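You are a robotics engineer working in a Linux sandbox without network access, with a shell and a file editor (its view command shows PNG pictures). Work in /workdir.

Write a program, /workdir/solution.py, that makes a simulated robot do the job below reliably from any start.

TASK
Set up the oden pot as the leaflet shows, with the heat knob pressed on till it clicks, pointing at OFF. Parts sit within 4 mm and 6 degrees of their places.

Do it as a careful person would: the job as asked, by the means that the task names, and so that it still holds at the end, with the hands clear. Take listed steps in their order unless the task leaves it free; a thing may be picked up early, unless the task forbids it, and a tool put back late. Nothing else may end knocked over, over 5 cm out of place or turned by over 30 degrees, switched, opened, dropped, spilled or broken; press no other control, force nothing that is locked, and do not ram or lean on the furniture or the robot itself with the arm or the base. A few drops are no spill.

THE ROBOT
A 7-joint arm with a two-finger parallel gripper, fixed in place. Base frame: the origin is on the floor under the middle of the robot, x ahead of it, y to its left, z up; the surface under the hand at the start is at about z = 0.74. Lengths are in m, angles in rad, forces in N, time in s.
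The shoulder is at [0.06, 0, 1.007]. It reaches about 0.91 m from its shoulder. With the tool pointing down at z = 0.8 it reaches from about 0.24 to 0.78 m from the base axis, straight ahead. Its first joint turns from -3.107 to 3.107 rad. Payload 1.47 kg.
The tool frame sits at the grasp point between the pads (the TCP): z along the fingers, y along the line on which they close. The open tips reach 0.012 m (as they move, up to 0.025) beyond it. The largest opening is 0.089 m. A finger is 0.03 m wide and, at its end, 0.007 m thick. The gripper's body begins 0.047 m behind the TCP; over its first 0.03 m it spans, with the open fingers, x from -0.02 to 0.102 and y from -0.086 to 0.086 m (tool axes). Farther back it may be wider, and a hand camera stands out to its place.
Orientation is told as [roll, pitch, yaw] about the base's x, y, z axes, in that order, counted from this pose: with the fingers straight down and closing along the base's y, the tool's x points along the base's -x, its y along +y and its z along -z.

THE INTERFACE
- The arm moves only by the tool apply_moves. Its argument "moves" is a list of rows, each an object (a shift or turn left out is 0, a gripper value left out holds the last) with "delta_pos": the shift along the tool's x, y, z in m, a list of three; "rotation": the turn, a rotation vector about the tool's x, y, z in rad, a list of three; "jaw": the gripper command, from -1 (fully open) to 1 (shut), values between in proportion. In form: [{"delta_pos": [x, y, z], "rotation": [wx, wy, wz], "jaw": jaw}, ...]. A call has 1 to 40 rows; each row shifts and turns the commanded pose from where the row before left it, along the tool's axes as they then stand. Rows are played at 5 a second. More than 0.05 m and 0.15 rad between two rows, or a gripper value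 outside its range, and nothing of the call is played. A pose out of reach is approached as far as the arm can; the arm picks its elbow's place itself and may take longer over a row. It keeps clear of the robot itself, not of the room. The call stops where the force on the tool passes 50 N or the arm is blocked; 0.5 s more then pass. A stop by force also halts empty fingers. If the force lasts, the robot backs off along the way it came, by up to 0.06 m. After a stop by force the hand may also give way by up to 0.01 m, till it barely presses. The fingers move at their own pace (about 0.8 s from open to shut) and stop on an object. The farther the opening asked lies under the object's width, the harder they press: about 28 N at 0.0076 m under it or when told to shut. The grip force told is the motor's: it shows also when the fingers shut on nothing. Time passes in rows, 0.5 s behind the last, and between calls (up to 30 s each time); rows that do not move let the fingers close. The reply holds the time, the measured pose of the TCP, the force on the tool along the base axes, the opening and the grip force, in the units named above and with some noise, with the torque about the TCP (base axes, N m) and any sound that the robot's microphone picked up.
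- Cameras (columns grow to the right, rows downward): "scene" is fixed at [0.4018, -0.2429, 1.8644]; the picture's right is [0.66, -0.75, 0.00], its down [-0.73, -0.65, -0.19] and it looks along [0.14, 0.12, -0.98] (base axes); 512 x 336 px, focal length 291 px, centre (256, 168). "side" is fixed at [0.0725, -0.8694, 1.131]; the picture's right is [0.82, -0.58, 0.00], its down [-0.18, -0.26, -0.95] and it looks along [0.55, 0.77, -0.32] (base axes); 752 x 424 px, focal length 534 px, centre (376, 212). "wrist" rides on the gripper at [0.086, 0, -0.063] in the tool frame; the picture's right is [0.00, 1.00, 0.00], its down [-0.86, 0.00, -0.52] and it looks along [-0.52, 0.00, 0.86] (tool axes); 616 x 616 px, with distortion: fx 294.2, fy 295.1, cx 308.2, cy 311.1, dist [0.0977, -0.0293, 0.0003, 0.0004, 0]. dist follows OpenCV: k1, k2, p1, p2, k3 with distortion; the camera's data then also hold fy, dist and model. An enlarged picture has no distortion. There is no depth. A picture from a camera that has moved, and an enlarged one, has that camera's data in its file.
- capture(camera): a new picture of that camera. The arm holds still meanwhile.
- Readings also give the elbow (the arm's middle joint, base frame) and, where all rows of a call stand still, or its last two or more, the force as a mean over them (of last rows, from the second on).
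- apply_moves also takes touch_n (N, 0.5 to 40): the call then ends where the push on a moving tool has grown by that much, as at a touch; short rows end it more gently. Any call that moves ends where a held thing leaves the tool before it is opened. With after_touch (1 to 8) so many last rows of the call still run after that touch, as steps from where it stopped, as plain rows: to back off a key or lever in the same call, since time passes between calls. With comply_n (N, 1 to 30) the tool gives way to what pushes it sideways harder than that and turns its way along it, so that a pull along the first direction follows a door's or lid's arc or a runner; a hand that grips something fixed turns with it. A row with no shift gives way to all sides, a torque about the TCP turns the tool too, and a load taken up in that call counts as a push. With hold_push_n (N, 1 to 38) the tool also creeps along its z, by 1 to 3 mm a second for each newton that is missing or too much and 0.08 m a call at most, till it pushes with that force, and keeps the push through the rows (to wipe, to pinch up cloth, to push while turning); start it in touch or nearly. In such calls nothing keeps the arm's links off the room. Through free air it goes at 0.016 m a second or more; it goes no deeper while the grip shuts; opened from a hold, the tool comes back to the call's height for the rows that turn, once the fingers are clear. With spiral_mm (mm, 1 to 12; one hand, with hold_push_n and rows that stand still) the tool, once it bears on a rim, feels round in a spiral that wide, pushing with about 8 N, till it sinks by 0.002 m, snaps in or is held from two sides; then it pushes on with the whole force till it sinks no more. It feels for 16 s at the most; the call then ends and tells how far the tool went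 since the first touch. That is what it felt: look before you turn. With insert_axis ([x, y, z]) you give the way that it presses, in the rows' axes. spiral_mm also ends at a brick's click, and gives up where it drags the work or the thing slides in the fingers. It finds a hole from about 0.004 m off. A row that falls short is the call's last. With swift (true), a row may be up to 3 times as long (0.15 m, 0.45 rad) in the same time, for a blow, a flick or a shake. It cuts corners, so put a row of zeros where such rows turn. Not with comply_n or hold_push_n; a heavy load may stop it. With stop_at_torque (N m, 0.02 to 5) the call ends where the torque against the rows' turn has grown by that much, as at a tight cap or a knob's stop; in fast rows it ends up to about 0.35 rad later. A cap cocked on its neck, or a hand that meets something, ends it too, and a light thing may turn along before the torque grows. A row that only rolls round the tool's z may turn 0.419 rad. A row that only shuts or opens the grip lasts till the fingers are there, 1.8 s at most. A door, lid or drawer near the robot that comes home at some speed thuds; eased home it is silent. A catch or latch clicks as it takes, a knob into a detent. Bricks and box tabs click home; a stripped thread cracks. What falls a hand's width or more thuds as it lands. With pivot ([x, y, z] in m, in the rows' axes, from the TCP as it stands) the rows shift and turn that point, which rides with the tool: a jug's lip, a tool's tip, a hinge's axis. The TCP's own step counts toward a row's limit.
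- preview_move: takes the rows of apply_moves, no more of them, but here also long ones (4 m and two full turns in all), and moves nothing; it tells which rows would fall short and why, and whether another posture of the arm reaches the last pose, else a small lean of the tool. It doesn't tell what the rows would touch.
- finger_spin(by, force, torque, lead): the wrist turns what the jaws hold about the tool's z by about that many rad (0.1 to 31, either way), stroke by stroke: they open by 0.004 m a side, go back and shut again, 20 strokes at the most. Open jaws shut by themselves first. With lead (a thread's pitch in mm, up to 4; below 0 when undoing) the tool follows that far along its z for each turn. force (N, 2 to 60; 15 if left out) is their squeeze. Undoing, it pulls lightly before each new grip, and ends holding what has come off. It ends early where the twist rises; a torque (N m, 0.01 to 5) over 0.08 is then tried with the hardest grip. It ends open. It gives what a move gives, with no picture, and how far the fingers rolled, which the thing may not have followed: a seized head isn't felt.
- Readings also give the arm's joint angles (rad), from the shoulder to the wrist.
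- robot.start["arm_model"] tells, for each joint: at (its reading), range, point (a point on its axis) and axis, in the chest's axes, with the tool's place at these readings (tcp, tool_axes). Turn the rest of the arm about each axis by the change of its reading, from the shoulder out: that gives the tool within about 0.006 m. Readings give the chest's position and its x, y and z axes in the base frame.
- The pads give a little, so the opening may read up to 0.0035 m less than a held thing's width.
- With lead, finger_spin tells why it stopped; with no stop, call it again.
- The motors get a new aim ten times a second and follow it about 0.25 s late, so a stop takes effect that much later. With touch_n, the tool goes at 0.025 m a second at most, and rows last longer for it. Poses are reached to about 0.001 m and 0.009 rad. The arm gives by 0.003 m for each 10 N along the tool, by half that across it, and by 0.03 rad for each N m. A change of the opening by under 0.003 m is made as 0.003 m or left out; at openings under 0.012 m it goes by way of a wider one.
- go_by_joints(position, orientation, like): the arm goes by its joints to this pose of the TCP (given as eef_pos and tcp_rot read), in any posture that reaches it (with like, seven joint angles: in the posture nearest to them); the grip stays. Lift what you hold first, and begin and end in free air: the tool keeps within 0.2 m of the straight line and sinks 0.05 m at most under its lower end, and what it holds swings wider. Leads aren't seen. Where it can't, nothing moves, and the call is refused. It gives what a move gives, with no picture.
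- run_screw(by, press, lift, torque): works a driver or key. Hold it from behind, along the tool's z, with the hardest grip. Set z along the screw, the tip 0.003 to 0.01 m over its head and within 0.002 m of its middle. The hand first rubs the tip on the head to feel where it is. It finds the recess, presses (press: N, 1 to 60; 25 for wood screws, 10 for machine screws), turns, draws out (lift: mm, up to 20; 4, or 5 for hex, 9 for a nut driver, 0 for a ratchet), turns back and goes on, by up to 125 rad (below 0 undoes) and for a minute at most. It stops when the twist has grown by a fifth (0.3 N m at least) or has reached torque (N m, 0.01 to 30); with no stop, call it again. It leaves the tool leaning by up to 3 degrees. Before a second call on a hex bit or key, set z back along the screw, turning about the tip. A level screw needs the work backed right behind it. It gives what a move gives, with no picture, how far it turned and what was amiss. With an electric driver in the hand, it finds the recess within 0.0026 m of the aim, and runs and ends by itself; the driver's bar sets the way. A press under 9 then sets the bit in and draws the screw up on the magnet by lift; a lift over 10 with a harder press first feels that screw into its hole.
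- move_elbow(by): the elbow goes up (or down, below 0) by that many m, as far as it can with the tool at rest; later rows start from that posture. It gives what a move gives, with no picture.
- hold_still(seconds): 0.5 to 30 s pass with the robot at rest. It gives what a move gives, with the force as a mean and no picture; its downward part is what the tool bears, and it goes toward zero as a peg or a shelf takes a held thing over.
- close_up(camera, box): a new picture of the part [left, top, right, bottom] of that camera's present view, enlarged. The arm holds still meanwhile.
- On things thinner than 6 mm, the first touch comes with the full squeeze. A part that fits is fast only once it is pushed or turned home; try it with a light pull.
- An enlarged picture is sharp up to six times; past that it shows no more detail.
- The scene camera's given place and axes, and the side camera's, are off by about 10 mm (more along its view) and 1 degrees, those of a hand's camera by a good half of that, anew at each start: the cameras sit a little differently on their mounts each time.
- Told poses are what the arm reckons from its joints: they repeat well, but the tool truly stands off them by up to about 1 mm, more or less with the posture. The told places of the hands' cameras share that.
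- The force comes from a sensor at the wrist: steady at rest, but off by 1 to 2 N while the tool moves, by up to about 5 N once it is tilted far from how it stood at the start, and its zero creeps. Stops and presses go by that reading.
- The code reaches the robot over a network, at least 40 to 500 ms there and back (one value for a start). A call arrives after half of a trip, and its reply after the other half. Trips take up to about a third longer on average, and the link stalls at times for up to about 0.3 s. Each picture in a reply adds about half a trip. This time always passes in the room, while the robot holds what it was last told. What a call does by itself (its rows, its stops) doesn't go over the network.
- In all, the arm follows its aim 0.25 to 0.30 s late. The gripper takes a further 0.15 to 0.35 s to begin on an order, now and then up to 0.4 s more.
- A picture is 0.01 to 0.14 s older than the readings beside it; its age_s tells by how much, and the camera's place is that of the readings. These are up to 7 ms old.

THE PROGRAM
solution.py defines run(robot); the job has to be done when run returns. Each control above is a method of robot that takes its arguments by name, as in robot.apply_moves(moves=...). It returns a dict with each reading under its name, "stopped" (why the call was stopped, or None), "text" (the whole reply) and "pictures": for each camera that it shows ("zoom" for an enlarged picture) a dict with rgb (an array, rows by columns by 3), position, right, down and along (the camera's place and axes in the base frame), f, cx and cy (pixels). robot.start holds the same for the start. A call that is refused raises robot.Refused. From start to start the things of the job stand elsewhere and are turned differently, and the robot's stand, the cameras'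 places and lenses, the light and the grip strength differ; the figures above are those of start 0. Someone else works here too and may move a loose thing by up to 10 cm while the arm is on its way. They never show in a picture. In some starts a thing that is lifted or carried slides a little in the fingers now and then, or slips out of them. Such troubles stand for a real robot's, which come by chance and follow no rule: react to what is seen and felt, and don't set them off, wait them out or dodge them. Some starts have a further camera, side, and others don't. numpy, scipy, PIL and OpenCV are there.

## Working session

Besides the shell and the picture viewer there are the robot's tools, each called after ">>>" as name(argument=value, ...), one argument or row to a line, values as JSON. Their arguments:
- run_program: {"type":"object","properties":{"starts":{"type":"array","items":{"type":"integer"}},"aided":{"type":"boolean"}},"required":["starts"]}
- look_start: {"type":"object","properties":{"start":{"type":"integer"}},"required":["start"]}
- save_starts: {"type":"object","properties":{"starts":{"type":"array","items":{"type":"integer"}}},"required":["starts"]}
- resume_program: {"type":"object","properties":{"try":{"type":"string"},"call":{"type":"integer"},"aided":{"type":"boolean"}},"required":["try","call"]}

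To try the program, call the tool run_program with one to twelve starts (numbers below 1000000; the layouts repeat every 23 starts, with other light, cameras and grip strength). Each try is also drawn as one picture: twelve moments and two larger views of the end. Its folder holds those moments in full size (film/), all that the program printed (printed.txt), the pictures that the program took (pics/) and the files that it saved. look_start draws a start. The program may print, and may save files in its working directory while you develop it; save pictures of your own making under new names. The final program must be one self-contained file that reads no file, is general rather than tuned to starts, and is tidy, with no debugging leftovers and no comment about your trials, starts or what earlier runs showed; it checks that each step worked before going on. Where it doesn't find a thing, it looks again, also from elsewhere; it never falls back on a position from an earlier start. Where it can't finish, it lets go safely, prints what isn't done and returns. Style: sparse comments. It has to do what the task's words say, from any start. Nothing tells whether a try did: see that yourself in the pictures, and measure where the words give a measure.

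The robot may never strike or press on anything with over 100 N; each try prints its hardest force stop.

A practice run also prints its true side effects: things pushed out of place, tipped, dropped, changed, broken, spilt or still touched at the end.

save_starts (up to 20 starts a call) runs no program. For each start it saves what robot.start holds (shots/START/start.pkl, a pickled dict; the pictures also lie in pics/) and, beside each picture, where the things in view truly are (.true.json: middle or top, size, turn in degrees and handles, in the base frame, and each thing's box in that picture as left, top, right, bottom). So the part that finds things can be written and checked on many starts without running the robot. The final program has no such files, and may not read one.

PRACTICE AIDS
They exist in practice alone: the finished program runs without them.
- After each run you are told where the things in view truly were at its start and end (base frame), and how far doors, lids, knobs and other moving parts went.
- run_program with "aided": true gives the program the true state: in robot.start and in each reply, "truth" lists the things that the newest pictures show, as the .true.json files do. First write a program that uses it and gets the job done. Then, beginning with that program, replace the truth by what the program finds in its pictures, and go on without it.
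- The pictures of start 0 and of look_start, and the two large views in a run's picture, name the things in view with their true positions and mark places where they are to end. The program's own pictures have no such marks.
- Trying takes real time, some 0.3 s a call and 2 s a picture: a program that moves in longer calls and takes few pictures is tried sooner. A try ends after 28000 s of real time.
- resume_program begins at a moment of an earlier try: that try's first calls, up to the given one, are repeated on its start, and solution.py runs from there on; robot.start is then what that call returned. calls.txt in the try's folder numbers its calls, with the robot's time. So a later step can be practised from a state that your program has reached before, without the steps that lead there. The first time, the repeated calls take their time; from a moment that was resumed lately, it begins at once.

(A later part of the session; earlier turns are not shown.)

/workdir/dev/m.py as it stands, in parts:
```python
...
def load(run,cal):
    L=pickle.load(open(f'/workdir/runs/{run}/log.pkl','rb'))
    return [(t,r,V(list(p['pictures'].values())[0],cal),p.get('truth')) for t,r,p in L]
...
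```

>>> run_program(
  starts=[14],
  aided=true,
)

```text
start 14: the program ran to its end; ended at 51 s after 50 calls; force stops 0; side effects: none; picture: runs/011_start14/film.png
truly, at the start (base frame, m): oden heater middle [0.467, 0.07, 0.781], turned -178.0 degrees; inner pan middle [0.413, 0.362, 0.775], turned 112.0 degrees; long divider middle [0.655, 0.315, 0.778], turned -98.0 degrees; short divider middle [0.584, 0.326, 0.778], turned -98.0 degrees; short divider middle [0.619, 0.32, 0.778], turned -98.0 degrees; tofu basket middle [0.448, -0.344, 0.768], turned 117.0 degrees; pierced lid middle [0.444, -0.17, 0.758], turned 69.0 degrees; plain lid middle [0.731, -0.194, 0.758], turned -90.0 degrees; sake warmer middle [0.75, 0.218, 0.802], turned -98.0 degrees; mustard pot middle [0.69, -0.37, 0.767], turned 140.0 degrees; heat knob middle [0.561, -0.326, 0.75], turned 57.0 degrees; divider stand middle [0.617, 0.321, 0.752], turned -98.0 degrees
truly, at the end (base frame, m): oden heater middle [0.467, 0.07, 0.781], turned -178.0 degrees; inner pan middle [0.413, 0.362, 0.775], turned 112.0 degrees; long divider middle [0.655, 0.315, 0.778], turned -98.0 degrees; short divider middle [0.584, 0.326, 0.778], turned -98.0 degrees; short divider middle [0.619, 0.32, 0.778], turned -98.0 degrees; tofu basket middle [0.448, -0.344, 0.768], turned 117.0 degrees; pierced lid middle [0.444, -0.17, 0.758], turned 69.0 degrees; plain lid middle [0.731, -0.194, 0.758], turned -90.0 degrees; sake warmer middle [0.75, 0.218, 0.802], turned -98.0 degrees; mustard pot middle [0.69, -0.37, 0.767], turned 140.0 degrees; heat knob middle [0.561, -0.326, 0.75], turned 57.0 degrees; divider stand middle [0.617, 0.321, 0.752], turned -98.0 degrees
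.6 -3.4]
cmd [-0.   1.8  0. ] meas [-0.3  1.5  0.1] err [-0.3 -0.3  0.1] [0. 0. 0.] [-1.9 -0.6 -3.4]
cmd [-0.   1.8  0. ] meas [-0.3  1.5  0.1] err [-0.3 -0.3  0.1] [0. 0. 2.] [-1.9 -0.6 -3.4]
cmd [-0.   1.8  0. ] meas [ 0.5  2.1 -0.1] err [ 0.5  0.3 -0.1] [0. 0. 4.] [-1.9 -0.6  5.6]
cmd [-0.   1.8  0. ] meas [0.4 2.  0. ] err [0.4 0.2 0. ] [0. 0. 6.] [-1.9 -0.6  5.6]
cmd [-0.   1.8  0. ] meas [0.4 2.  0. ] err [0.4 0.2 0. ] [0. 0. 8.] [-1.9 -0.6  5.6]
cmd [-0.   1.8  0. ] meas [0.4 2.  0. ] err [0.4 0.2 0. ] [ 0.  0. 10.] [-1.9 -0.6  5.6]
cmd [-0.   1.8  0. ] meas [0.4 2.  0. ] err [0.4 0.2 0. ] [ 0.  0. 12.] [-1.9 -0.6 13.6]
cmd [-0.   1.8  0. ] meas [0.4 2.  0. ] err [0.4 0.2 0. ] [ 0.  0. 14.] [-1.9 -0.6 13.6]
cmd [-0.   1.8  0. ] meas [0.4 2.  0. ] err [0.4 0.2 0. ] [ 0.  0. 16.] [-1.9 -0.6 13.6]
cmd [-0.   1.8  0. ] meas [0.4 2.  0. ] err [0.4 0.2 0. ] [ 2. -0. 16.] [-1.9 -0.6 13.6]
cmd [-0.   1.8  0. ] meas [0.4 2.  0. ] err [0.4 0.2 0. ] [ 4. -0. 16.] [-1.9 -0.6 13.6]
cmd [-0.   1.8  0. ] meas [-0.1  1.8 -0.1] err [-0.1 -0.  -0.1] [ 6. -0. 16.] [ 6.  -2.3 15.6]
cmd [-0.   1.8  0. ] meas [-0.3  2.1 -0.1] err [-0.3  0.3 -0.1] [ 8.  -0.1 16. ] [ 6.  -2.3 15.6]
cmd [-0.   1.8  0. ] meas [-0.3  2.1 -0.2] err [-0.3  0.3 -0.2] [10.  -0.1 16. ] [ 5.4 -0.4 15.6]
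cmd [ -0.    1.8 -10. ] meas [  0.2   2.  -10.3] err [ 0.2  0.2 -0.3] [10.  -0.1 16. ] [ 5.4 -0.4 15.6]
cmd [ -0.    1.8 -20. ] meas [  0.4   2.1 -19.8] err [0.4 0.3 0.2] [10.  -0.1 16. ] [ 5.4 -0.4 15.6]
cmd [ -0.    1.8 -30. ] meas [  0.3   2.  -29.9] err [0.3 0.2 0.1] [10.  -0.1 16. ] [ 5.4 -0.4 15.6]
cmd [ -0.    1.8 -40. ] meas [  0.3   1.8 -40.4] err [ 0.3 -0.  -0.4] [10.  -0.1 16. ] [ 5.4 -0.4 15.6]
cmd [ -0.    1.8 -50. ] meas [ -0.2   1.8 -50. ] err [-0.2 -0.   0. ] [10.  -0.1 16. ] [12.   1.7 15.6]
cmd [ -0.    1.8 -30. ] meas [ -0.1   1.9 -30.2] err [-0.1  0.1 -0.2] [10.  -0.1 16. ] [12.   1.7 15.6]
cmd [ -0.    1.8 -10. ] meas [ 0.1  2.  -9.8] err [0.1 0.2 0.2] [10.  -0.1 16. ] [12.   1.7 15.6]
cmd [-0.   1.8 10. ] meas [ 0.   1.9 10. ] err [0.  0.1 0. ] [10.  -0.1 16. ] [12.   1.7 15.6]
cmd [-0.   1.8  0. ] meas [ 0.   2.  -0.1] err [ 0.   0.2 -0.1] [10.  -0.1 16. ] [12.   1.7 15.6]
cmd [ -0.    1.8 -10. ] meas [ 0.3  1.8 -9.8] err [ 0.3 -0.   0.2] [10.  -0.1 16. ] [12.   1.7 15.6]
cmd [ -0.    1.8 -20. ] meas [  0.2   1.8 -19.9] err [ 0.2 -0.   0.1] [10.  -0.1 16. ] [12.   1.7 15.6]
cmd [ -0.    1.8 -30. ] meas [  0.    1.6 -29.6] err [ 0.  -0.2  0.4] [10.  -0.1 16. ] [12.   1.7 15.6]
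```

```bash
cd /workdir; cat runs/011*/printed.txt
```

```text
goj [-0.1 -0.2  0. ] [-0.002 -0.001 -0.004] None [0.134, -0.11, -0.019, 2.066, -0.003, 1.185, -0.18] [0.3, 0.1, 0.1] 0.0888 3.4
cmd [0. 0. 0.] meas [-0.2 -0.1  0.2] err [-0.2 -0.1  0.2] [0. 0. 0.] [-1.9 -0.6 -3.4]
cmd [0. 0. 0.] meas [-0.2 -0.1  0.1] err [-0.2 -0.1  0.1] [0. 0. 0.] [-1.9 -0.6 -3.4]
cmd [0.3 0.  0. ] meas [-0.2 -0.1  0.1] err [-0.5 -0.1  0.1] [0. 0. 0.] [-1.9 -0.6 -3.4]
cmd [0.6 0.  0. ] meas [ 1.  -0.2 -0.1] err [ 0.4 -0.2 -0.1] [0. 0. 0.] [-1.9 -0.6 -3.4]
cmd [0.9 0.  0. ] meas [ 1.  -0.1  0.1] err [ 0.1 -0.1  0.1] [0. 0. 0.] [-1.9 -0.6 -3.4]
cmd [1.2 0.  0. ] meas [ 1.  -0.1  0. ] err [-0.2 -0.1  0. ] [0. 0. 0.] [-1.9 -0.6 -3.4]
cmd [1.5 0.  0. ] meas [ 1.  -0.1  0. ] err [-0.5 -0.1  0. ] [0. 0. 0.] [-1.9 -0.6 -3.4]
cmd [1.8 0.  0. ] meas [1.9 0.6 0. ] err [0.1 0.6 0. ] [0. 0. 0.] [-1.9 -0.6 -3.4]
cmd [2.1 0.  0. ] meas [ 2.7 -0.3  0.1] err [ 0.6 -0.3  0.1] [0. 0. 0.] [-1.9 -0.6 -3.4]
cmd [2.4 0.  0. ] meas [ 2.6 -0.1  0.1] err [ 0.2 -0.1  0.1] [0. 0. 0.] [-1.9 -0.6 -3.4]
cmd [2.1 0.  0. ] meas [ 2.6 -0.1  0.1] err [ 0.5 -0.1  0.1] [0. 0. 0.] [-1.9 -0.6 -3.4]
cmd [1.8 0.  0. ] meas [ 2.6 -0.1  0.1] err [ 0.8 -0.1  0.1] [0. 0. 0.] [-1.9 -0.6 -3.4]
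cmd [1.5 0.  0. ] meas [1.7 0.7 0.1] err [0.2 0.7 0.1] [0. 0. 0.] [-1.9 -0.6 -3.4]
cmd [1.2 0.  0. ] meas [ 0.9 -0.1  0.2] err [-0.3 -0.1  0.2] [0. 0. 0.] [-1.9 -0.6 -3.4]
cmd [0.9 0.  0. ] meas [0.9 0.  0.1] err [0.  0.  0.1] [0. 0. 0.] [-1.9 -0.6 -3.4]
cmd [0.6 0.  0. ] meas [0.9 0.  0.1] err [0.3 0.  0.1] [0. 0. 0.] [-1.9 -0.6 -3.4]
cmd [0.3 0.  0. ] meas [0.9 0.  0.1] err [0.6 0.  0.1] [0. 0. 0.] [-1.9 -0.6 -3.4]
cmd [-0.  0.  0.] meas [-0.3 -0.1  0.3] err [-0.3 -0.1  0.3] [0. 0. 0.] [-1.9 -0.6 -3.4]
cmd [-0.   0.3  0. ] meas [-0.2 -0.1  0.1] err [-0.2 -0.4  0.1] [0. 0. 0.] [-1.9 -0.6 -3.4]
cmd [-0.   0.6  0. ] meas [ 0.4  0.8 -0.1] err [ 0.4  0.2 -0.1] [0. 0. 0.] [-1.9 -0.6 -3.4]
cmd [-0.   0.9  0. ] meas [0.4 0.7 0. ] err [ 0.4 -0.2  0. ] [0. 0. 0.] [-1.9 -0.6 -3.4]
cmd [-0.   1.2  0. ] meas [-0.3  1.6  0.1] err [-0.3  0.4  0.1] [0. 0. 0.] [-1.9 -0.6 -3.4]
cmd [-0.   1.5  0. ] meas [-0.3  1.5  0.1] err [-0.3 -0.   0.1] [0. 0. 0.] [-1.9 -0.6 -3.4]
cmd [-0.   1.8  0. ] meas [-0.3  1.5  0.1] err [-0.3 -0.3  0.1] [0. 0. 0.] [-1.9 -0.6 -3.4]
cmd [-0.   1.8  0. ] meas [-0.3  1.5  0.1] err [-0.3 -0.3  0.1] [0. 0. 2.] [-1.9 -0.6 -3.4]
cmd [-0.   1.8  0. ] meas [ 0.5  2.1 -0.1] err [ 0.5  0.3 -0.1] [0. 0. 4.] [-1.9 -0.6  5.6]
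cmd [-0.   1.8  0. ] meas [0.4 2.  0. ] err [0.4 0.2 0. ] [0. 0. 6.] [-1.9 -0.6  5.6]
cmd [-0.   1.8  0. ] meas [0.4 2.  0. ] err [0.4 0.2 0. ] [0. 0. 8.] [-1.9 -0.6  5.6]
cmd [-0.   1.8  0. ] meas [0.4 2.  0. ] err [0.4 0.2 0. ] [ 0.  0. 10.] [-1.9 -0.6  5.6]
cmd [-0.   1.8  0. ] meas [0.4 2.  0. ] err [0.4 0.2 0. ] [ 0.  0. 12.] [-1.9 -0.6 13.6]
cmd [-0.   1.8  0. ] meas [0.4 2.  0. ] err [0.4 0.2 0. ] [ 0.  0. 14.] [-1.9 -0.6 13.6]
cmd [-0.   1.8  0. ] meas [0.4 2.  0. ] err [0.4 0.2 0. ] [ 0.  0. 16.] [-1.9 -0.6 13.6]
cmd [-0.   1.8  0. ] meas [0.4 2.  0. ] err [0.4 0.2 0. ] [ 2. -0. 16.] [-1.9 -0.6 13.6]
cmd [-0.   1.8  0. ] meas [0.4 2.  0. ] err [0.4 0.2 0. ] [ 4. -0. 16.] [-1.9 -0.6 13.6]
cmd [-0.   1.8  0. ] meas [-0.1  1.8 -0.1] err [-0.1 -0.  -0.1] [ 6. -0. 16.] [ 6.  -2.3 15.6]
cmd [-0.   1.8  0. ] meas [-0.3  2.1 -0.1] err [-0.3  0.3 -0.1] [ 8.  -0.1 16. ] [ 6.  -2.3 15.6]
cmd [-0.   1.8  0. ] meas [-0.3  2.1 -0.2] err [-0.3  0.3 -0.2] [10.  -0.1 16. ] [ 5.4 -0.4 15.6]
cmd [ -0.    1.8 -10. ] meas [  0.2   2.  -10.3] err [ 0.2  0.2 -0.3] [10.  -0.1 16. ] [ 5.4 -0.4 15.6]
cmd [ -0.    1.8 -20. ] meas [  0.4   2.1 -19.8] err [0.4 0.3 0.2] [10.  -0.1 16. ] [ 5.4 -0.4 15.6]
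cmd [ -0.    1.8 -30. ] meas [  0.3   2.  -29.9] err [0.3 0.2 0.1] [10.  -0.1 16. ] [ 5.4 -0.4 15.6]
cmd [ -0.    1.8 -40. ] meas [  0.3   1.8 -40.4] err [ 0.3 -0.  -0.4] [10.  -0.1 16. ] [ 5.4 -0.4 15.6]
cmd [ -0.    1.8 -50. ] meas [ -0.2   1.8 -50. ] err [-0.2 -0.   0. ] [10.  -0.1 16. ] [12.   1.7 15.6]
cmd [ -0.    1.8 -30. ] meas [ -0.1   1.9 -30.2] err [-0.1  0.1 -0.2] [10.  -0.1 16. ] [12.   1.7 15.6]
cmd [ -0.    1.8 -10. ] meas [ 0.1  2.  -9.8] err [0.1 0.2 0.2] [10.  -0.1 16. ] [12.   1.7 15.6]
cmd [-0.   1.8 10. ] meas [ 0.   1.9 10. ] err [0.  0.1 0. ] [10.  -0.1 16. ] [12.   1.7 15.6]
cmd [-0.   1.8  0. ] meas [ 0.   2.  -0.1] err [ 0.   0.2 -0.1] [10.  -0.1 16. ] [12.   1.7 15.6]
cmd [ -0.    1.8 -10. ] meas [ 0.3  1.8 -9.8] err [ 0.3 -0.   0.2] [10.  -0.1 16. ] [12.   1.7 15.6]
cmd [ -0.    1.8 -20. ] meas [  0.2   1.8 -19.9] err [ 0.2 -0.   0.1] [10.  -0.1 16. ] [12.   1.7 15.6]
cmd [ -0.    1.8 -30. ] meas [  0.    1.6 -29.6] err [ 0.  -0.2  0.4] [10.  -0.1 16. ] [12.   1.7 15.6]
```

```bash
mkdir -p /workdir/dev/src; cd /workdir/dev/src
cat > a_geom.py <<'E'
"""Sets up the oden pot in the leaflet's order, measuring everything with the hand camera."""
from collections import namedtuple
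from itertools import product

import cv2
import numpy as np
from scipy.optimize import least_squares
from scipy.spatial import ConvexHull
from scipy.spatial.transform import Rotation

MM = 1e-3
PI = np.pi
TABLE = 0.74
SHOULDER = np.array([0.06, 0.0])
DOWN = np.diag([1.0, -1.0, -1.0])


class Trouble(Exception):
    """A step did not work out."""


# ---------------------------------------------------------------- geometry

def turn(vector):
    return cv2.Rodrigues(np.array(vector, float))[0]


def about_z(angle):
    return turn([0, 0, angle])


def rotvec(R):
    return Rotation.from_matrix(R[:3, :3]).as_rotvec()


def frame(position=(0, 0, 0), R=np.eye(3)):
    T = np.eye(4)
    T[:3, :3], T[:3, 3] = R, position
    return T


def upright(x, y, z, yaw=0.0):
    return frame((x, y, z), about_z(yaw))


def inverse(T):
    return frame(-T[:3, :3].T @ T[:3, 3], T[:3, :3].T)


def apply(T, points):
    return np.asarray(points) @ T[:3, :3].T + T[:3, 3]


def shifted(T, x=0.0, y=0.0, z=0.0):
    return frame((x, y, z)) @ T


def yaw_of(T):
    return np.arctan2(T[1, 0] - T[0, 1], T[0, 0] + T[1, 1])


def tilt_of(T):
    return np.arccos(np.clip(T[2, 2], -1, 1))


def wrap(angle, period=2 * PI):
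    return (angle + period / 2) % period - period / 2


def unit(vectors):
    return vectors / (np.linalg.norm(vectors, axis=-1, keepdims=True) + 1e-12)


def to_polar(T):
    """Radius, azimuth, height, lean (two values) and heading of a tool pose, seen from the shoulder."""
    x, y = T[:2, 3] - SHOULDER
    azimuth = np.arctan2(y, x)
    R = about_z(-azimuth) @ T[:3, :3]
    lean = unit(np.cross([0, 0, -1.0], R[:, 2])) * np.arccos(np.clip(-R[2, 2], -1, 1))
    flat = turn(-lean) @ R
    return np.array([np.hypot(x, y), azimuth, T[2, 3], lean[0], lean[1], np.arctan2(flat[1, 0], flat[0, 0])])


def from_polar(state):
    radius, azimuth, height, lean_x, lean_y, heading = state
    x, y = SHOULDER + radius * np.array([np.cos(azimuth), np.sin(azimuth)])
    return frame((x, y, height), about_z(azimuth) @ turn([lean_x, lean_y, 0]) @ about_z(heading) @ DOWN)


def oblong(x0, x1, y0, y1, z):
    return np.array([[x0, y0, z], [x1, y0, z], [x1, y1, z], [x0, y1, z]]) * MM


def ring(radius, z, x=0.0, y=0.0, count=16):
    a = (np.arange(count) + 0.5) * 2 * PI / count
    return np.c_[x + radius * np.cos(a), y + radius * np.sin(a), np.full(count, z)] * MM


def along(a, b, spacing):
    return np.linspace(a, b, int(np.linalg.norm(b - a) / spacing) + 2)


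class Solid:
    """A convex body between two outlines."""

    def __init__(self, first, second):
        self.first, self.second = first, second
        self.corners = np.vstack([first, second])
        self.planes = np.unique(ConvexHull(self.corners).equations.round(6), axis=0)

    def skin(self, spacing):
        """Points on its sides and ends."""
        rims = []
        for outline in (self.first, self.second):
            centre = outline.mean(0)
            for share in np.linspace(0, 1, int(np.abs(outline - centre).max() / spacing) + 2)[1:-1]:
                rims.append(centre + share * (outline - centre))
        for share in np.linspace(0, 1, int(np.abs(self.second - self.first).max() / spacing) + 2):
            rims.append(self.first + share * (self.second - self.first))
        return np.vstack([along(a, b, spacing)[1:] for rim in rims for a, b in zip(rim, np.roll(rim, 1, 0))])

    def hides(self, eye, points, margin):
        """Which points are behind it, seen from the eye; a margin above zero swells it."""
        normals, offsets = self.planes[:, :3], self.planes[:, 3] - margin
        here, there = points @ normals.T + offsets, normals @ eye + offsets
        cross = here / np.where(here == there, 1e-12, here - there)
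        enter = np.where(here > 0, np.where(there > 0, 2, cross), 0).max(1)
        leave = np.where((here <= 0) & (there > 0), cross, 1).min(1)
        return enter < leave


def box(x0, x1, y0, y1, z0, z1):
    return Solid(oblong(x0, x1, y0, y1, z0), oblong(x0, x1, y0, y1, z1))


def drum(r0, r1, z0, z1, x=0.0, y=0.0):
    return Solid(ring(r0, z0, x, y), ring(r1, z1, x, y))


def tray(x, y, wall, floor, top):
    return [box(-x, x, -y, y, 0, floor), box(-x, x, -y, wall - y, 0, top), box(-x, x, y - wall, y, 0, top),
            box(-x, wall - x, -y, y, 0, top), box(x - wall, x, -y, y, 0, top)]


E
cat > b_kinds.py <<'E'
# ---------------------------------------------------------------- the things (mm, from the middle of their foot)

# across: the closing line's angle, None on round things; floor: lowest height for the fingertips;
# slack: how far the closing line may be off, so that the thing turns into line; rough: only for fetching.
Grip = namedtuple('Grip', 'x y across floor width opening slack rough', defaults=(0.0, False))


class Kind:
    def __init__(self, name, solids, period, grips=(), rolls=(0.0,), foot=0.0):
        self.name, self.solids, self.period, self.grips, self.rolls = name, solids, period, grips, rolls
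        self.foot = foot * MM
        self.skin = np.vstack([solid.skin(0.012) for solid in solids])
        self.height = self.skin[:, 2].max()
        self.radius = np.linalg.norm(self.skin[:, :2], axis=1).max()


def divider(name, half, spots):
    return Kind(name, [box(-half, half, -1.5, 1.5, 0, 56)], PI, [Grip(x, 0, PI / 2, 30, 3, 18) for x in spots],
                rolls=(0.0, 0.035, -0.035, 0.07, -0.07), foot=10)


def lid(name, period):
    grips = [Grip(x, 0, PI / 2, 17, 12, 35) for x in (0, 15, -15)]
    grips += [Grip(x, 0, PI / 2, 17, 12, 70, 0.9, True) for x in (0, 25, -25)]
    return Kind(name, [box(-55, 55, -83, 83, 5.3, 14), box(-46, 46, -6, 6, 14, 36), box(-45, 45, -70, 70, 0, 5.3)],
                period, grips)


HEATER = Kind('heater', [box(-156, 156, -95, 95, 0, 24), box(-156, 156, -95, -83, 0, 70), box(-156, 156, 83, 95, 0, 70),
                         box(-156, -144, -95, 95, 0, 70), box(82, 156, -95, 95, 0, 70), drum(3, 3, 70, 82, 119, -45),
                         drum(26, 26, 70, 80, 119, 42)], 2 * PI)
STAND = Kind('divider stand', [box(-65, 65, -50, 50, 0, 24)], PI)
KNOB = Kind('heat knob', [drum(17, 15.6, 0, 19.2)], 2 * PI, [Grip(0, 0, None, 4, 34, 55)])
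PAN = Kind('inner pan', tray(110, 80, 2.8, 3.5, 70), PI, [Grip(0, y, PI / 2, 48, 3, 25) for y in (78.6, -78.6)])
LONG = divider('long divider', 106, (0, 20, -20, 45, -45))
SHORT = divider('short divider', 76, (22, -22, 40, -40))
BASKET = Kind('tofu basket', tray(28, 28, 2, 3, 33) + [box(-25.3, 25.3, -2, 2, 0, 57)], PI,
              [Grip(0, 0, PI / 2, 36, 4, 22), Grip(0, 0, PI / 2, 36, 4, 45, 0.6, True),
               Grip(0, 0, 0, 8, 56, 84, 0.3, True), Grip(0, 0, PI / 2, 8, 56, 84, 0.3, True)])
PIERCED = lid('pierced lid', 2 * PI)
PLAIN = lid('plain lid', PI)
WARMER = Kind('sake warmer', [drum(24.7, 24.7, 0, 125)], 0, [Grip(0, 0, None, 101, 49, 68)])
MUSTARD = Kind('mustard pot', [drum(23.2, 23.2, 0, 40), drum(21, 18, 40, 46), drum(6, 6, 46, 55)], 0,
               [Grip(0, 0, None, 15, 46, 66)])


class Thing:
    def __init__(self, kind, pose=None):
        self.kind, self.pose, self.placed = kind, pose, False


E
cat > c_arm.py <<'E'
# ---------------------------------------------------------------- the arm

def tip_reach(width):
    """How far the fingertips stand beyond the TCP at an opening."""
    return np.interp(width / MM, [0, 12, 34, 50, 70, 89], [24.7, 25.3, 24.8, 23.1, 18.9, 12.5]) * MM


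def finger_solids(width):
    half, tip = width / MM / 2, tip_reach(width) / MM
    levels = [(7, tip), (12, tip - 33), (42, -47)]
    rims = [oblong(-15, 15, half, half + thick, z) for thick, z in levels]
    return [Solid(a * [1, side, 1], b * [1, side, 1]) for side in (1, -1) for a, b in zip(rims, rims[1:])]


PALM = np.vstack([solid.skin(0.015) for solid in (box(-25, 25, -86, 86, -85, -47), box(0, 104, -30, 30, -95, -45),
                                                  drum(48, 48, -270, -85))])
BALL = unit(np.array([p for p in product(np.linspace(-1, 1, 7), repeat=3) if max(map(abs, p)) == 1 and p[2] <= 0]))


class Arm:
    def __init__(self, robot):
        self.robot = robot
        start, model = robot.start, robot.start['arm_model']
        chest = frame(start['chest position'], np.array(start['chest axes']).T)
        self.zero, self.limits = np.array(model['at']), np.array(model['range'])
        self.pivots, self.axes = apply(chest, model['point']), unit(np.array(model['axis']) @ chest[:3, :3].T)
        self.tool = chest @ frame(model['tcp'], Rotation.from_matrix(np.array(model['tool_axes']).T).as_matrix())
        self.read(start)
        self.aim = self.pose

    def forward(self, joints):
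        R, shift, pivots, axes = np.eye(3), np.zeros(3), [], []
        for pivot, axis, angle in zip(self.pivots, self.axes, joints - self.zero):
            pivots.append(R @ pivot + shift)
            axes.append(R @ axis)
            R = R @ turn(axis * angle)
            shift = pivots[-1] - R @ pivot
        return frame(shift, R) @ self.tool, np.array(pivots), np.array(axes)

    def solve(self, T):
        """Joint angles for a pose with the elbow up, or None where it is too near the arm's limits."""
        _, azimuth, _, _, _, heading = to_polar(T)
        joints = np.array([azimuth, 0.3, 0, 1.4, 0, 1.3, -heading])
        for _ in range(25):
            now, pivots, axes = self.forward(joints)
            error = np.r_[T[:3, 3] - now[:3, 3], cv2.Rodrigues(T[:3, :3] @ now[:3, :3].T)[0].ravel()]
            if np.abs(error).max() < 1e-4:
                inside = np.all(joints > self.limits[:, 0] + 0.1) and np.all(joints < self.limits[:, 1] - 0.1)
                return joints if inside and joints[3] > 0.66 and joints[5] > 0.25 and abs(joints[6]) < 2.7 else None
            jacobian = np.vstack([np.cross(axes, now[:3, 3] - pivots).T, axes.T])
            jacobian[:, 2] = 0
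            step = jacobian.T @ np.linalg.solve(jacobian @ jacobian.T + 1e-5 * np.eye(6), error)
            joints += step * min(1, 0.4 / np.abs(step).max())
            joints[3] = max(joints[3], 0.5)
        return None

    def within_reach(self, T):
        """The pose, leaned outward as far as it takes to reach it."""
        state = to_polar(T)
        for lean in np.arange(0, 1.0, 0.04):
            leaned = from_polar(state - [0, 0, 0, 0, lean, 0])
            if self.solve(leaned) is not None:
                return leaned
        raise Trouble('a pose is out of reach')

    def link_points(self, joints):
        pivots = self.forward(joints)[1]
        wrist, elbow = pivots[5], pivots[3]
        return np.vstack([wrist + 0.075 * BALL] + [wrist + s * (elbow - wrist) + 0.06 * BALL for s in (0.25, 0.5)])

    def read(self, reply):
        R = Rotation.from_euler('xyz', reply['tcp_rot']).as_matrix() @ np.diag([-1.0, 1, -1])
        self.reply, self.pose, self.width = reply, frame(reply['eef_pos'], R), reply['width']
        return reply

    def jump(self, T):
        """Goes to a pose by the joints, which also sets the posture right."""
        joints = self.solve(T)
        angles = Rotation.from_matrix(T[:3, :3] @ np.diag([-1.0, 1, -1])).as_euler('xyz')
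        try:
            reply = self.robot.go_by_joints(position=T[:3, 3].tolist(), orientation=angles.tolist(),
                                            like=None if joints is None else joints.tolist())
        except self.robot.Refused:
            return False
        self.read(reply)
        self.aim = self.pose if reply['stopped'] else T
        return not reply['stopped']

    def play(self, poses, **options):
        """Runs through the poses, a row each; tells why it was stopped, if it was."""
        for first in range(0, len(poses), 40):
            batch = [self.aim] + list(poses[first:first + 40])
            steps = [inverse(a) @ b for a, b in zip(batch, batch[1:])]
            rows = [{'delta_pos': step[:3, 3].tolist(), 'rotation': rotvec(step).tolist()} for step in steps]
            stopped = self.read(self.robot.apply_moves(moves=rows, **options))['stopped']
            self.aim = batch[-1]
            if stopped:
                kept = np.linalg.norm(rotvec(inverse(self.aim) @ self.pose)) < 0.012
                self.aim = frame(self.pose[:3, 3], (self.aim if kept else self.pose)[:3, :3])
                return stopped
        return None

    def line(self, T, pace=0.02, **options):
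        shift, twist = T[:3, 3] - self.aim[:3, 3], rotvec(inverse(self.aim) @ T)
        count = int(max(np.linalg.norm(shift) / pace, np.linalg.norm(twist) / 0.07)) + 1
        shares = np.arange(1, count + 1) / count
        return self.play([frame(self.aim[:3, 3] + s * shift, self.aim[:3, :3] @ turn(s * twist)) for s in shares], **options)

    def settle(self, T):
        """Goes to a nearby pose and takes out any drift between the aim and the measured pose."""
        for _ in range(3):
            stopped = self.line(T)
            error = inverse(T) @ self.pose
            if stopped or (np.linalg.norm(error[:3, 3]) < 0.001 and np.linalg.norm(rotvec(error)) < 0.01):
                return stopped
            self.aim = self.pose
        return None

    def set_opening(self, width):
        self.read(self.robot.apply_moves(moves=[{'jaw': float(np.clip(1 - width / 0.0445, -1, 1))}, {}]))
        return self.width

    def feel(self):
        reply = self.read(self.robot.hold_still(seconds=0.5))
        return np.array(reply['mean force']), np.array(reply['ft_torque'])


def spread(states, pace):
    """Rows through polar waypoints, easing off at each one."""
    poses = []
    for a, b in zip(states, states[1:]):
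        change = b - a
        length = max(np.linalg.norm(change[:3] * [1, max(a[0], b[0]), 1]) / pace,
                     (abs(change[1] + change[5]) + np.linalg.norm(change[3:5]) + 0.5 * abs(change[1])) / (2.8 * pace))
        if length > 0.01:
            weights = np.ones(int(length) + 2)
            weights[[0, -1]] = 0.5
            poses += [from_polar(a + share * change) for share in np.cumsum(weights) / weights.sum()]
    return poses


E
cat > e_plan.py <<'E'
# ---------------------------------------------------------------- planning

class Relief:
    """The height of everything on the table, swollen by a margin."""
    CELL, ORIGIN, SHAPE = 0.002, np.array([-0.3, -1.0]), (1000, 750)

    def __init__(self, things, margin):
        self.margin = margin
        self.heights = np.full(self.SHAPE, TABLE, np.float32)
        bodies = [apply(thing.pose, solid.corners) for thing in things for solid in thing.kind.solids]
        for corners in sorted(bodies, key=lambda c: c[:, 2].max()):
            hull = cv2.convexHull(np.round((corners[:, :2] - self.ORIGIN) / self.CELL).astype(np.int32))
            cv2.fillConvexPoly(self.heights, hull, float(corners[:, 2].max()))
        size = 2 * int(round(margin / self.CELL)) + 1
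        self.heights = cv2.dilate(self.heights, cv2.getStructuringElement(cv2.MORPH_ELLIPSE, (size, size)))

    def gap(self, points):
        """The least height of the points over what lies under them."""
        cells = np.clip(np.round((points[:, :2] - self.ORIGIN) / self.CELL).astype(int), 0, np.array(self.SHAPE[::-1]) - 1)
        return (points[:, 2] - self.heights[cells[:, 1], cells[:, 0]]).min()


Grasp = namedtuple('Grasp', 'cost grip tool hold')  # hold: the thing's pose in the tool's frame


def grasp_in(grip, heading, tilt, roll):
    """The tool's pose in the thing's frame; a tilt raises the camera's side."""
    R = about_z(heading) @ turn([roll, 0, 0]) @ turn([0, -tilt, 0]) @ DOWN
    corner = np.array([grip.x, grip.y, grip.floor]) * MM - about_z(heading)[:, 0] * 0.015 * np.cos(2 * tilt)
    corner += about_z(heading)[:, 1] * 0.012 * roll
    return frame(corner + R @ [0.015, 0, -tip_reach(grip.width * MM)], R)


def grasps(thing, rough):
    """Ways to take a thing, the most natural first."""
    kind, found = thing.kind, []
    level = upright(*thing.pose[:3, 3], yaw_of(thing.pose))
    outward = to_polar(level @ frame(R=DOWN))[1] - yaw_of(level)
    tilts = np.arange(0, 1.05, 0.1) if rough else np.arange(0, 0.45, 0.1)
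    for grip in kind.grips:
        if grip.rough and not rough:
            continue
        round_one = grip.across is None
        headings = outward + np.arange(24) * PI / 12 if round_one else grip.across + np.array([PI, -PI]) / 2
        skews = np.linspace(-grip.slack, grip.slack, 7) if grip.slack else [0.0]
        for heading, tilt, roll, skew in product(headings, tilts, kind.rolls, skews):
            swing = abs(wrap(heading + skew - outward))
            if swing > 2.7 or (tilt > 0 and swing > 1.6):
                continue
            pivot = frame(np.array([grip.x, grip.y, 0]) * MM)
            tool = level @ pivot @ frame(R=about_z(skew)) @ inverse(pivot) @ grasp_in(grip, heading, tilt, roll)
            cost = 2 * tilt + 6 * abs(roll) + abs(skew) + abs(grip.x) / 60 + 0.03 * swing ** 3 + 0.5 * grip.rough
            found.append(Grasp(cost, grip, tool, inverse(grasp_in(grip, heading, tilt, 0.0))))
    return sorted(found, key=lambda grasp: grasp.cost)


class Planner:
    """Checks hand poses against the things round one thing."""

    def __init__(self, arm, others):
        self.arm, self.fingers = arm, {}
        self.tight, self.roomy = Relief(others, 0.002), Relief(others, 0.01)

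    def strain(self, tool, grip):
        """What it costs to have the hand at a pose, opening and closing; None where it cannot be there."""
        if grip not in self.fingers:
            self.fingers[grip] = np.vstack([solid.skin(0.005) for width in (grip.width, grip.opening)
                                            for solid in finger_solids(width * MM)])
        fingers = apply(tool, self.fingers[grip])
        if self.tight.gap(fingers) < 0.001 or self.roomy.gap(apply(tool, PALM)) < 0.005:
            return None
        joints = self.arm.solve(tool)
        if joints is None or self.arm.solve(shifted(tool, z=0.015)) is None:
            return None
        if self.roomy.gap(self.arm.link_points(joints)) < 0.005:
            return None
        return 0.03 * abs(joints[6]) ** 3 + 0.3 * (self.roomy.gap(fingers) < 0.001)

    def transfer(self, thing, places, rough=False):
        """The best grasp and the place among those given that it can bring the thing to."""
        best = (np.inf, None, None)
        for grasp in grasps(thing, rough):
            if grasp.cost >= best[0]:
                break
            pick = self.strain(grasp.tool, grasp.grip)
            if pick is None:
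                continue
            for place in places(grasp):
                put = self.strain(place @ inverse(grasp.hold), grasp.grip)
                if put is not None and grasp.cost + pick + put < best[0]:
                    best = (grasp.cost + pick + put, grasp, place)
        return best[1:]


def variants(kind, pose):
    """The poses that count as the same for a thing of this kind."""
    return [pose @ frame(R=about_z(a)) for a in np.arange(0, 2 * PI - 0.01, kind.period or PI / 6)]


E
cat > /workdir/dev/plantest.py <<'E'
import pickle,json,glob,time,types
src=''.join(open('/workdir/dev/src/'+f).read() for f in ('a_geom.py','b_kinds.py','c_arm.py','e_plan.py')); exec(src)
np.set_printoptions(precision=2,suppress=True,linewidth=200)
K={k.name:k for k in (HEATER,STAND,KNOB,PAN,LONG,SHORT,BASKET,PIERCED,PLAIN,WARMER,MUSTARD)}; K['oden heater']=HEATER
def layout(i):
    T={}
    for f in glob.glob(f'/workdir/shots/{i}/pics/*.true.json'):
        j=json.load(open(f)); j=j['things'] if isinstance(j,dict) else j
        for t in j: T[t['name'],tuple(t['centre'])]=t
    return [Thing(K[t['name']],upright(*t['centre'][:2],TABLE+K[t['name']].foot,np.radians(t['yaw']))) for t in T.values()]
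if __name__=='__main__':
  for i in range(23):
    s=pickle.load(open(f'/workdir/shots/{i}/start.pkl','rb')); arm=Arm(types.SimpleNamespace(start=s)); W=layout(i)
    H=[t for t in W if t.kind is HEATER][0].pose; out=[]; t0=time.time()
    for k,(x,y,z,a) in ((KNOB,(119,-45,71,0)),(PAN,(-31,0,24,0)),(LONG,(-31,0,27.5,0)),(SHORT,(5,0,27.5,PI/2)),(SHORT,(-67,0,27.5,PI/2)),(BASKET,(41.5,-39.5,27.5,0)),(PIERCED,(-86.5,0,89,0)),(PLAIN,(24.5,0,89,0)),(WARMER,(-103,39.5,27.5,0)),(MUSTARD,(119,42,70,0))):
        c=[t for t in W if t.kind is k and not t.placed]
        if not c: out.append('?'); continue
        t=c[0]; goal=H@upright(x*MM,y*MM,z*MM,a); P=Planner(arm,[o for o in W if o is not t])
        g,p=P.transfer(t,lambda g:variants(k,goal)); tag=''
        if g is None:
            tag='R'; g=next((g for g in grasps(t,True) if P.strain(g.tool,g.grip) is not None),None)
        out.append('%s:%s'%(k.name[:3],'NONE' if g is None else tag+'%.1f'%g.cost+('' if k not in(LONG,SHORT) else '(%d,%.2f)'%(g.grip.x,np.hypot(*to_polar(g.tool)[3:5])))))
        t.pose=goal; t.placed=True
    print(i,' '.join(out),'%.1fs'%(time.time()-t0))
E
cd ..; python plantest.py
```

```text
0 hea:0.0 inn:0.1 lon:0.1(0,0.00) sho:0.7(-40,0.00) sho:0.7(-40,0.00) tof:0.6 pie:0.1 pla:0.0 sak:0.0 mus:0.8 1.0s
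1 hea:0.6 inn:0.0 lon:0.0(0,0.00) sho:0.7(-40,0.00) sho:0.7(-40,0.00) tof:0.0 pie:0.3 pla:0.0 sak:0.0 mus:R1.4 1.6s
2 hea:0.0 inn:0.0 lon:0.1(0,0.00) sho:0.4(22,0.00) sho:0.7(40,0.00) tof:0.0 pie:0.0 pla:0.2 sak:0.0 mus:0.0 0.7s
3 hea:0.0 inn:0.0 lon:0.1(0,0.00) sho:0.8(40,0.00) sho:0.8(40,0.00) tof:R0.7 pie:0.0 pla:0.0 sak:0.0 mus:0.0 0.9s
4 hea:0.0 inn:0.0 lon:0.2(0,0.03) sho:0.7(-40,0.00) sho:0.7(-40,0.00) tof:R2.0 pie:0.1 pla:0.0 sak:0.0 mus:0.0 1.4s
5 hea:0.0 inn:0.0 lon:0.1(0,0.00) sho:0.7(40,0.00) sho:0.7(40,0.00) tof:NONE pie:0.0 pla:0.2 sak:0.0 mus:0.8 2.0s
6 hea:0.0 inn:0.0 lon:0.1(0,0.00) sho:0.8(-40,0.00) sho:0.8(-40,0.00) tof:0.0 pie:0.6 pla:0.0 sak:0.8 mus:0.6 1.5s
7 hea:0.0 inn:0.0 lon:0.5(0,0.07) sho:0.8(40,0.00) sho:0.8(40,0.00) tof:0.0 pie:0.0 pla:0.0 sak:0.0 mus:NONE 1.7s
8 hea:0.0 inn:0.0 lon:0.1(0,0.00) sho:0.7(-40,0.00) sho:0.7(-40,0.00) tof:0.1 pie:0.0 pla:R2.5 sak:0.0 mus:R1.0 2.1s
9 hea:0.0 inn:0.0 lon:0.1(0,0.00) sho:0.7(-40,0.00) sho:0.7(-40,0.00) tof:R1.2 pie:0.0 pla:0.0 sak:0.0 mus:R0.8 1.8s
10 hea:0.0 inn:0.0 lon:0.3(0,0.03) sho:0.8(-40,0.00) sho:0.8(-40,0.00) tof:0.0 pie:0.0 pla:0.6 sak:0.0 mus:0.0 0.8s
11 hea:0.0 inn:0.0 lon:0.0(0,0.00) sho:0.7(-40,0.00) sho:0.7(-40,0.00) tof:0.2 pie:R0.0 pla:R1.2 sak:0.0 mus:0.0 0.9s
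12 hea:0.0 inn:0.0 lon:0.2(0,0.03) sho:0.7(-40,0.00) sho:0.4(-22,0.00) tof:R2.3 pie:0.0 pla:0.0 sak:0.0 mus:0.4 1.6s
13 hea:0.4 inn:0.0 lon:0.3(0,0.03) sho:0.7(-40,0.00) sho:0.7(-40,0.00) tof:0.0 pie:0.0 pla:0.1 sak:0.0 mus:0.0 1.0s
14 hea:0.0 inn:0.0 lon:0.0(0,0.00) sho:0.7(-40,0.00) sho:0.7(-40,0.00) tof:0.0 pie:0.1 pla:0.1 sak:0.2 mus:0.2 0.7s
15 hea:0.0 inn:0.0 lon:0.0(0,0.00) sho:0.7(-40,0.00) sho:0.7(-40,0.00) tof:0.0 pie:0.3 pla:0.3 sak:0.4 mus:0.8 1.2s
16 hea:0.0 inn:0.0 lon:0.7(0,0.20) sho:0.8(-40,0.00) sho:0.8(-40,0.00) tof:0.1 pie:0.0 pla:0.0 sak:0.0 mus:R1.0 1.5s
17 hea:0.0 inn:0.0 lon:0.3(0,0.03) sho:0.8(-40,0.00) sho:0.8(-40,0.00) tof:R1.3 pie:0.0 pla:0.0 sak:0.0 mus:0.0 1.2s
18 hea:0.0 inn:0.0 lon:0.1(0,0.00) sho:0.7(-40,0.00) sho:0.7(-40,0.00) tof:R1.5 pie:0.1 pla:R2.2 sak:0.0 mus:R1.0 2.5s
19 hea:0.0 inn:0.0 lon:0.2(0,0.10) sho:0.7(-40,0.00) sho:0.4(-22,0.00) tof:R0.7 pie:R0.0 pla:0.0 sak:0.0 mus:0.6 1.0s
20 hea:0.0 inn:0.0 lon:0.0(0,0.00) sho:0.7(-40,0.00) sho:0.7(-40,0.00) tof:0.0 pie:0.0 pla:0.8 sak:0.2 mus:0.8 0.9s
21 hea:0.0 inn:0.1 lon:0.0(0,0.00) sho:0.7(-40,0.00) sho:0.7(-40,0.00) tof:R1.2 pie:0.0 pla:0.0 sak:0.0 mus:R1.0 1.4s
22 hea:0.1 inn:0.0 lon:0.1(0,0.00) sho:0.7(-40,0.00) sho:0.7(-40,0.00) tof:R0.7 pie:0.0 pla:0.9 sak:0.0 mus:R1.4 1.5s
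```

```bash
cd /workdir/dev; sed -i 's/(22, -22, 40, -40)/(28, -28, 42, -42)/' src/b_kinds.py; cat > t2.py <<'E'
from plantest import *
for i,k in ((5,BASKET),(7,MUSTARD),(12,BASKET),(18,PLAIN)):
    s=pickle.load(open(f'/workdir/shots/{i}/start.pkl','rb')); arm=Arm(types.SimpleNamespace(start=s)); W=layout(i)
    t=[t for t in W if t.kind is k][0]; P=Planner(arm,[o for o in W if o is not t]); print(i,to_polar(t.pose@frame(R=DOWN))[:2].round(3).tolist(),t.pose[:2,3])
    n=0
    for g in grasps(t,True):
        q=arm.solve(g.tool)
        if q is not None:
            f=np.vstack([solid.skin(0.005) for width in (g.grip.width, g.grip.opening) for solid in finger_solids(width * MM)])
            print(g.grip,round(g.cost,2),to_polar(g.tool),q,'%.3f %.3f %.3f'%(P.tight.gap(apply(g.tool,f)),P.roomy.gap(apply(g.tool,PALM)),P.roomy.gap(arm.link_points(q))),arm.solve(shifted(g.tool,z=.015)) is not None); n+=1
            if n>5: break
E
python t2.py
```

```text
5 [0.868, -0.82] [ 0.65 -0.64]
7 [0.87, -0.597] [ 0.78 -0.49]
12 [0.865, -0.531] [ 0.81 -0.44]
Grip(x=0, y=0, across=1.5707963267948966, floor=8, width=56, opening=84, slack=0.3, rough=True) 2.3 [ 0.86 -0.53  0.77  0.08 -0.8   0.1 ] [-0.53  1.41  0.    0.69  0.29  0.25 -0.35] 0.008 0.045 0.048 True
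Grip(x=0, y=0, across=1.5707963267948966, floor=36, width=4, opening=45, slack=0.6, rough=True) 2.3 [ 0.86 -0.53  0.8  -0.24 -0.76 -0.3 ] [-0.51  1.34  0.    0.7  -0.62  0.4   0.8 ] 0.036 0.074 0.091 True
Grip(x=0, y=0, across=1.5707963267948966, floor=36, width=4, opening=45, slack=0.6, rough=True) 2.5 [ 0.86 -0.53  0.8  -0.27 -0.86 -0.3 ] [-0.53  1.32  0.    0.77 -0.92  0.29  1.09] 0.036 0.067 0.082 True
Grip(x=0, y=0, across=1.5707963267948966, floor=36, width=4, opening=45, slack=0.6, rough=True) 2.5 [ 0.86 -0.53  0.8   0.24 -0.76  0.31] [-0.55  1.34  0.    0.69  0.62  0.4  -0.81] 0.036 0.076 0.087 True
Grip(x=0, y=0, across=1.5707963267948966, floor=36, width=4, opening=45, slack=0.6, rough=True) 2.7 [ 0.86 -0.53  0.8   0.27 -0.86  0.3 ] [-0.53  1.32  0.    0.77  0.93  0.3  -1.1 ] 0.036 0.065 0.082 True
Grip(x=0, y=0, across=1.5707963267948966, floor=36, width=4, opening=45, slack=0.6, rough=True) 2.9 [ 0.86 -0.53  0.8   0.3  -0.95  0.3 ] [-0.52  1.32  0.    0.77  1.29  0.26 -1.44] 0.036 0.054 0.080 True
18 [0.842, -0.546] [ 0.78 -0.44]
Grip(x=0, y=0, across=1.5707963267948966, floor=17, width=12, opening=70, slack=0.9, rough=True) 2.2 [ 0.84 -0.54  0.79 -0.35 -0.61 -0.52] [-0.48  1.34  0.    0.67 -0.65  0.62  1.02] 0.017 0.066 0.068 True
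Grip(x=0, y=0, across=1.5707963267948966, floor=17, width=12, opening=70, slack=0.9, rough=True) 2.3 [ 0.84 -0.54  0.79 -0.13 -0.59 -0.22] [-0.53  1.29  0.    0.75 -0.26  0.53  0.43] 0.017 0.071 0.070 True
Grip(x=0, y=0, across=1.5707963267948966, floor=17, width=12, opening=70, slack=0.9, rough=True) 2.4 [ 0.84 -0.54  0.79 -0.4  -0.69 -0.52] [-0.49  1.28  0.    0.8  -0.89  0.52  1.24] 0.017 0.060 0.055 True
Grip(x=-25, y=0, across=1.5707963267948966, floor=17, width=12, opening=70, slack=0.9, rough=True) 2.42 [ 0.82 -0.52  0.79 -0.31 -0.51 -0.54] [-0.46  1.27  0.    0.75 -0.53  0.68  0.95] 0.017 0.071 0.080 True
Grip(x=0, y=0, across=1.5707963267948966, floor=17, width=12, opening=70, slack=0.9, rough=True) 2.5 [ 0.84 -0.54  0.79 -0.15 -0.68 -0.22] [-0.54  1.23  0.    0.91 -0.44  0.34  0.59] 0.017 0.066 0.053 True
Grip(x=-25, y=0, across=1.5707963267948966, floor=17, width=12, opening=70, slack=0.9, rough=True) 2.52 [ 0.82 -0.52  0.79 -0.12 -0.49 -0.24] [-0.5   1.25  0.    0.77 -0.21  0.65  0.4 ] 0.017 0.076 0.088 True
```

```bash
cd /workdir/dev; sed -i 's/0.015 \* np.cos(2 \* tilt)/0.015 * np.cos(tilt) ** 2/' src/e_plan.py; sed -i 's/joints\[5\] > 0.25/joints[5] > 0.12/' src/c_arm.py; python t2.py | cut -c60-; python plantest.py | grep -c NONE
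```

```text
ck=0.3, rough=True) 2.3 [ 0.86 -0.82  0.77  0.2  -0.77  0.26] [-0.83  1.4   0.    0.68  0.6   0.34 -0.76] 0.008 0.003 0.081 True
ck=0.3, rough=True) 2.4 [ 0.86 -0.82  0.77  0.12 -0.79  0.16] [-0.82  1.38  0.    0.74  0.45  0.25 -0.54] 0.004 0.003 0.074 True
ck=0.3, rough=True) 2.4 [ 0.86 -0.83  0.77  0.32 -0.84  0.36] [-0.84  1.39  0.    0.69  1.    0.34 -1.21] 0.008 0.017 0.081 True
ck=0.3, rough=True) 2.5 [ 0.86 -0.82  0.77  0.23 -0.87  0.26] [-0.81  1.38  0.    0.75  0.96  0.23 -1.09] 0.008 -0.003 0.074 True
ck=0.3, rough=True) 2.5 [ 0.86 -0.83  0.77  0.45 -0.9   0.46] [-0.87  1.41  0.    0.66  1.29  0.43 -1.55] 0.008 0.033 0.089 True
ck=0.3, rough=True) 2.6 [ 0.85 -0.82  0.77  0.14 -0.89  0.16] [-0.79  1.37  0.    0.79  0.82  0.13 -0.89] -0.000 -0.003 0.060 True

 slack=0.0, rough=False) 1.6 [ 0.86 -0.6   0.78 -0.   -0.8  -0.  ] [-0.6   1.35  0.    0.8  -0.    0.19  0.  ] 0.015 0.057 0.074 True
 slack=0.0, rough=False) 1.6 [ 0.86 -0.6   0.78  0.21 -0.77  0.27] [-0.61  1.38  0.    0.68  0.6   0.35 -0.77] 0.015 0.057 0.090 True
 slack=0.0, rough=False) 1.6 [ 0.86 -0.59  0.78 -0.21 -0.77 -0.27] [-0.58  1.38  0.    0.68 -0.6   0.35  0.77] 0.015 0.057 0.086 True
 slack=0.0, rough=False) 1.8 [ 0.86 -0.6   0.78  0.24 -0.87  0.27] [-0.59  1.36  0.    0.76  0.95  0.24 -1.09] 0.015 0.051 0.082 True
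 slack=0.0, rough=False) 1.8 [ 0.86 -0.59  0.78 -0.24 -0.87 -0.27] [-0.61  1.36  0.    0.76 -0.95  0.24  1.09] 0.015 0.051 0.082 True
 slack=0.0, rough=False) 2.0 [ 0.85 -0.6   0.78  0.26 -0.96  0.27] [-0.57  1.36  0.    0.75  1.35  0.21 -1.48] 0.015 0.045 0.072 True

, opening=22, slack=0.0, rough=False) 1.4 [ 0.85 -0.53  0.8  -0.07 -0.7  -0.1 ] [-0.52  1.3   0.    0.76 -0.17  0.4   0.24] 0.036 0.085 0.099 True
, opening=22, slack=0.0, rough=False) 1.6 [ 0.85 -0.53  0.8  -0.08 -0.8  -0.1 ] [-0.54  1.25  0.    0.91 -0.33  0.2   0.39] 0.036 0.073 0.078 True
, opening=45, slack=0.6, rough=True) 1.9 [ 0.85 -0.53  0.8  -0.07 -0.7  -0.1 ] [-0.52  1.3   0.    0.76 -0.17  0.4   0.24] 0.036 0.085 0.099 True
, opening=84, slack=0.3, rough=True) 2.0 [ 0.85 -0.53  0.77  0.   -0.7   0.  ] [-0.53  1.4   0.    0.66  0.    0.38 -0.01] 0.008 0.054 0.067 True
, opening=45, slack=0.6, rough=True) 2.1 [ 0.85 -0.53  0.8  -0.08 -0.8  -0.1 ] [-0.54  1.25  0.    0.91 -0.33  0.2   0.39] 0.036 0.073 0.078 True
, opening=84, slack=0.3, rough=True) 2.1 [ 0.85 -0.53  0.77 -0.08 -0.8  -0.1 ] [-0.54  1.34  0.    0.82 -0.34  0.19  0.39] 0.008 0.045 0.048 True

2, opening=70, slack=0.9, rough=True) 2.2 [ 0.83 -0.54  0.79 -0.35 -0.61 -0.52] [-0.48  1.29  0.    0.76 -0.68  0.59  1.06] 0.017 0.066 0.066 True
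2, opening=70, slack=0.9, rough=True) 2.3 [ 0.83 -0.54  0.79 -0.13 -0.59 -0.22] [-0.53  1.25  0.    0.82 -0.28  0.5   0.44] 0.017 0.071 0.070 True
2, opening=70, slack=0.9, rough=True) 2.4 [ 0.83 -0.54  0.79 -0.4  -0.69 -0.52] [-0.48  1.24  0.    0.87 -0.94  0.51  1.3 ] 0.017 0.060 0.055 True
=12, opening=70, slack=0.9, rough=True) 2.42 [ 0.81 -0.52  0.79 -0.31 -0.51 -0.55] [-0.46  1.24  0.    0.81 -0.55  0.66  0.97] 0.017 0.071 0.081 True
2, opening=70, slack=0.9, rough=True) 2.5 [ 0.83 -0.54  0.79 -0.15 -0.68 -0.22] [-0.54  1.2   0.    0.98 -0.48  0.31  0.63] 0.017 0.066 0.053 True
=12, opening=70, slack=0.9, rough=True) 2.52 [ 0.82 -0.52  0.79 -0.12 -0.49 -0.24] [-0.5   1.23  0.    0.82 -0.21  0.62  0.41] 0.017 0.076 0.088 True
0
```

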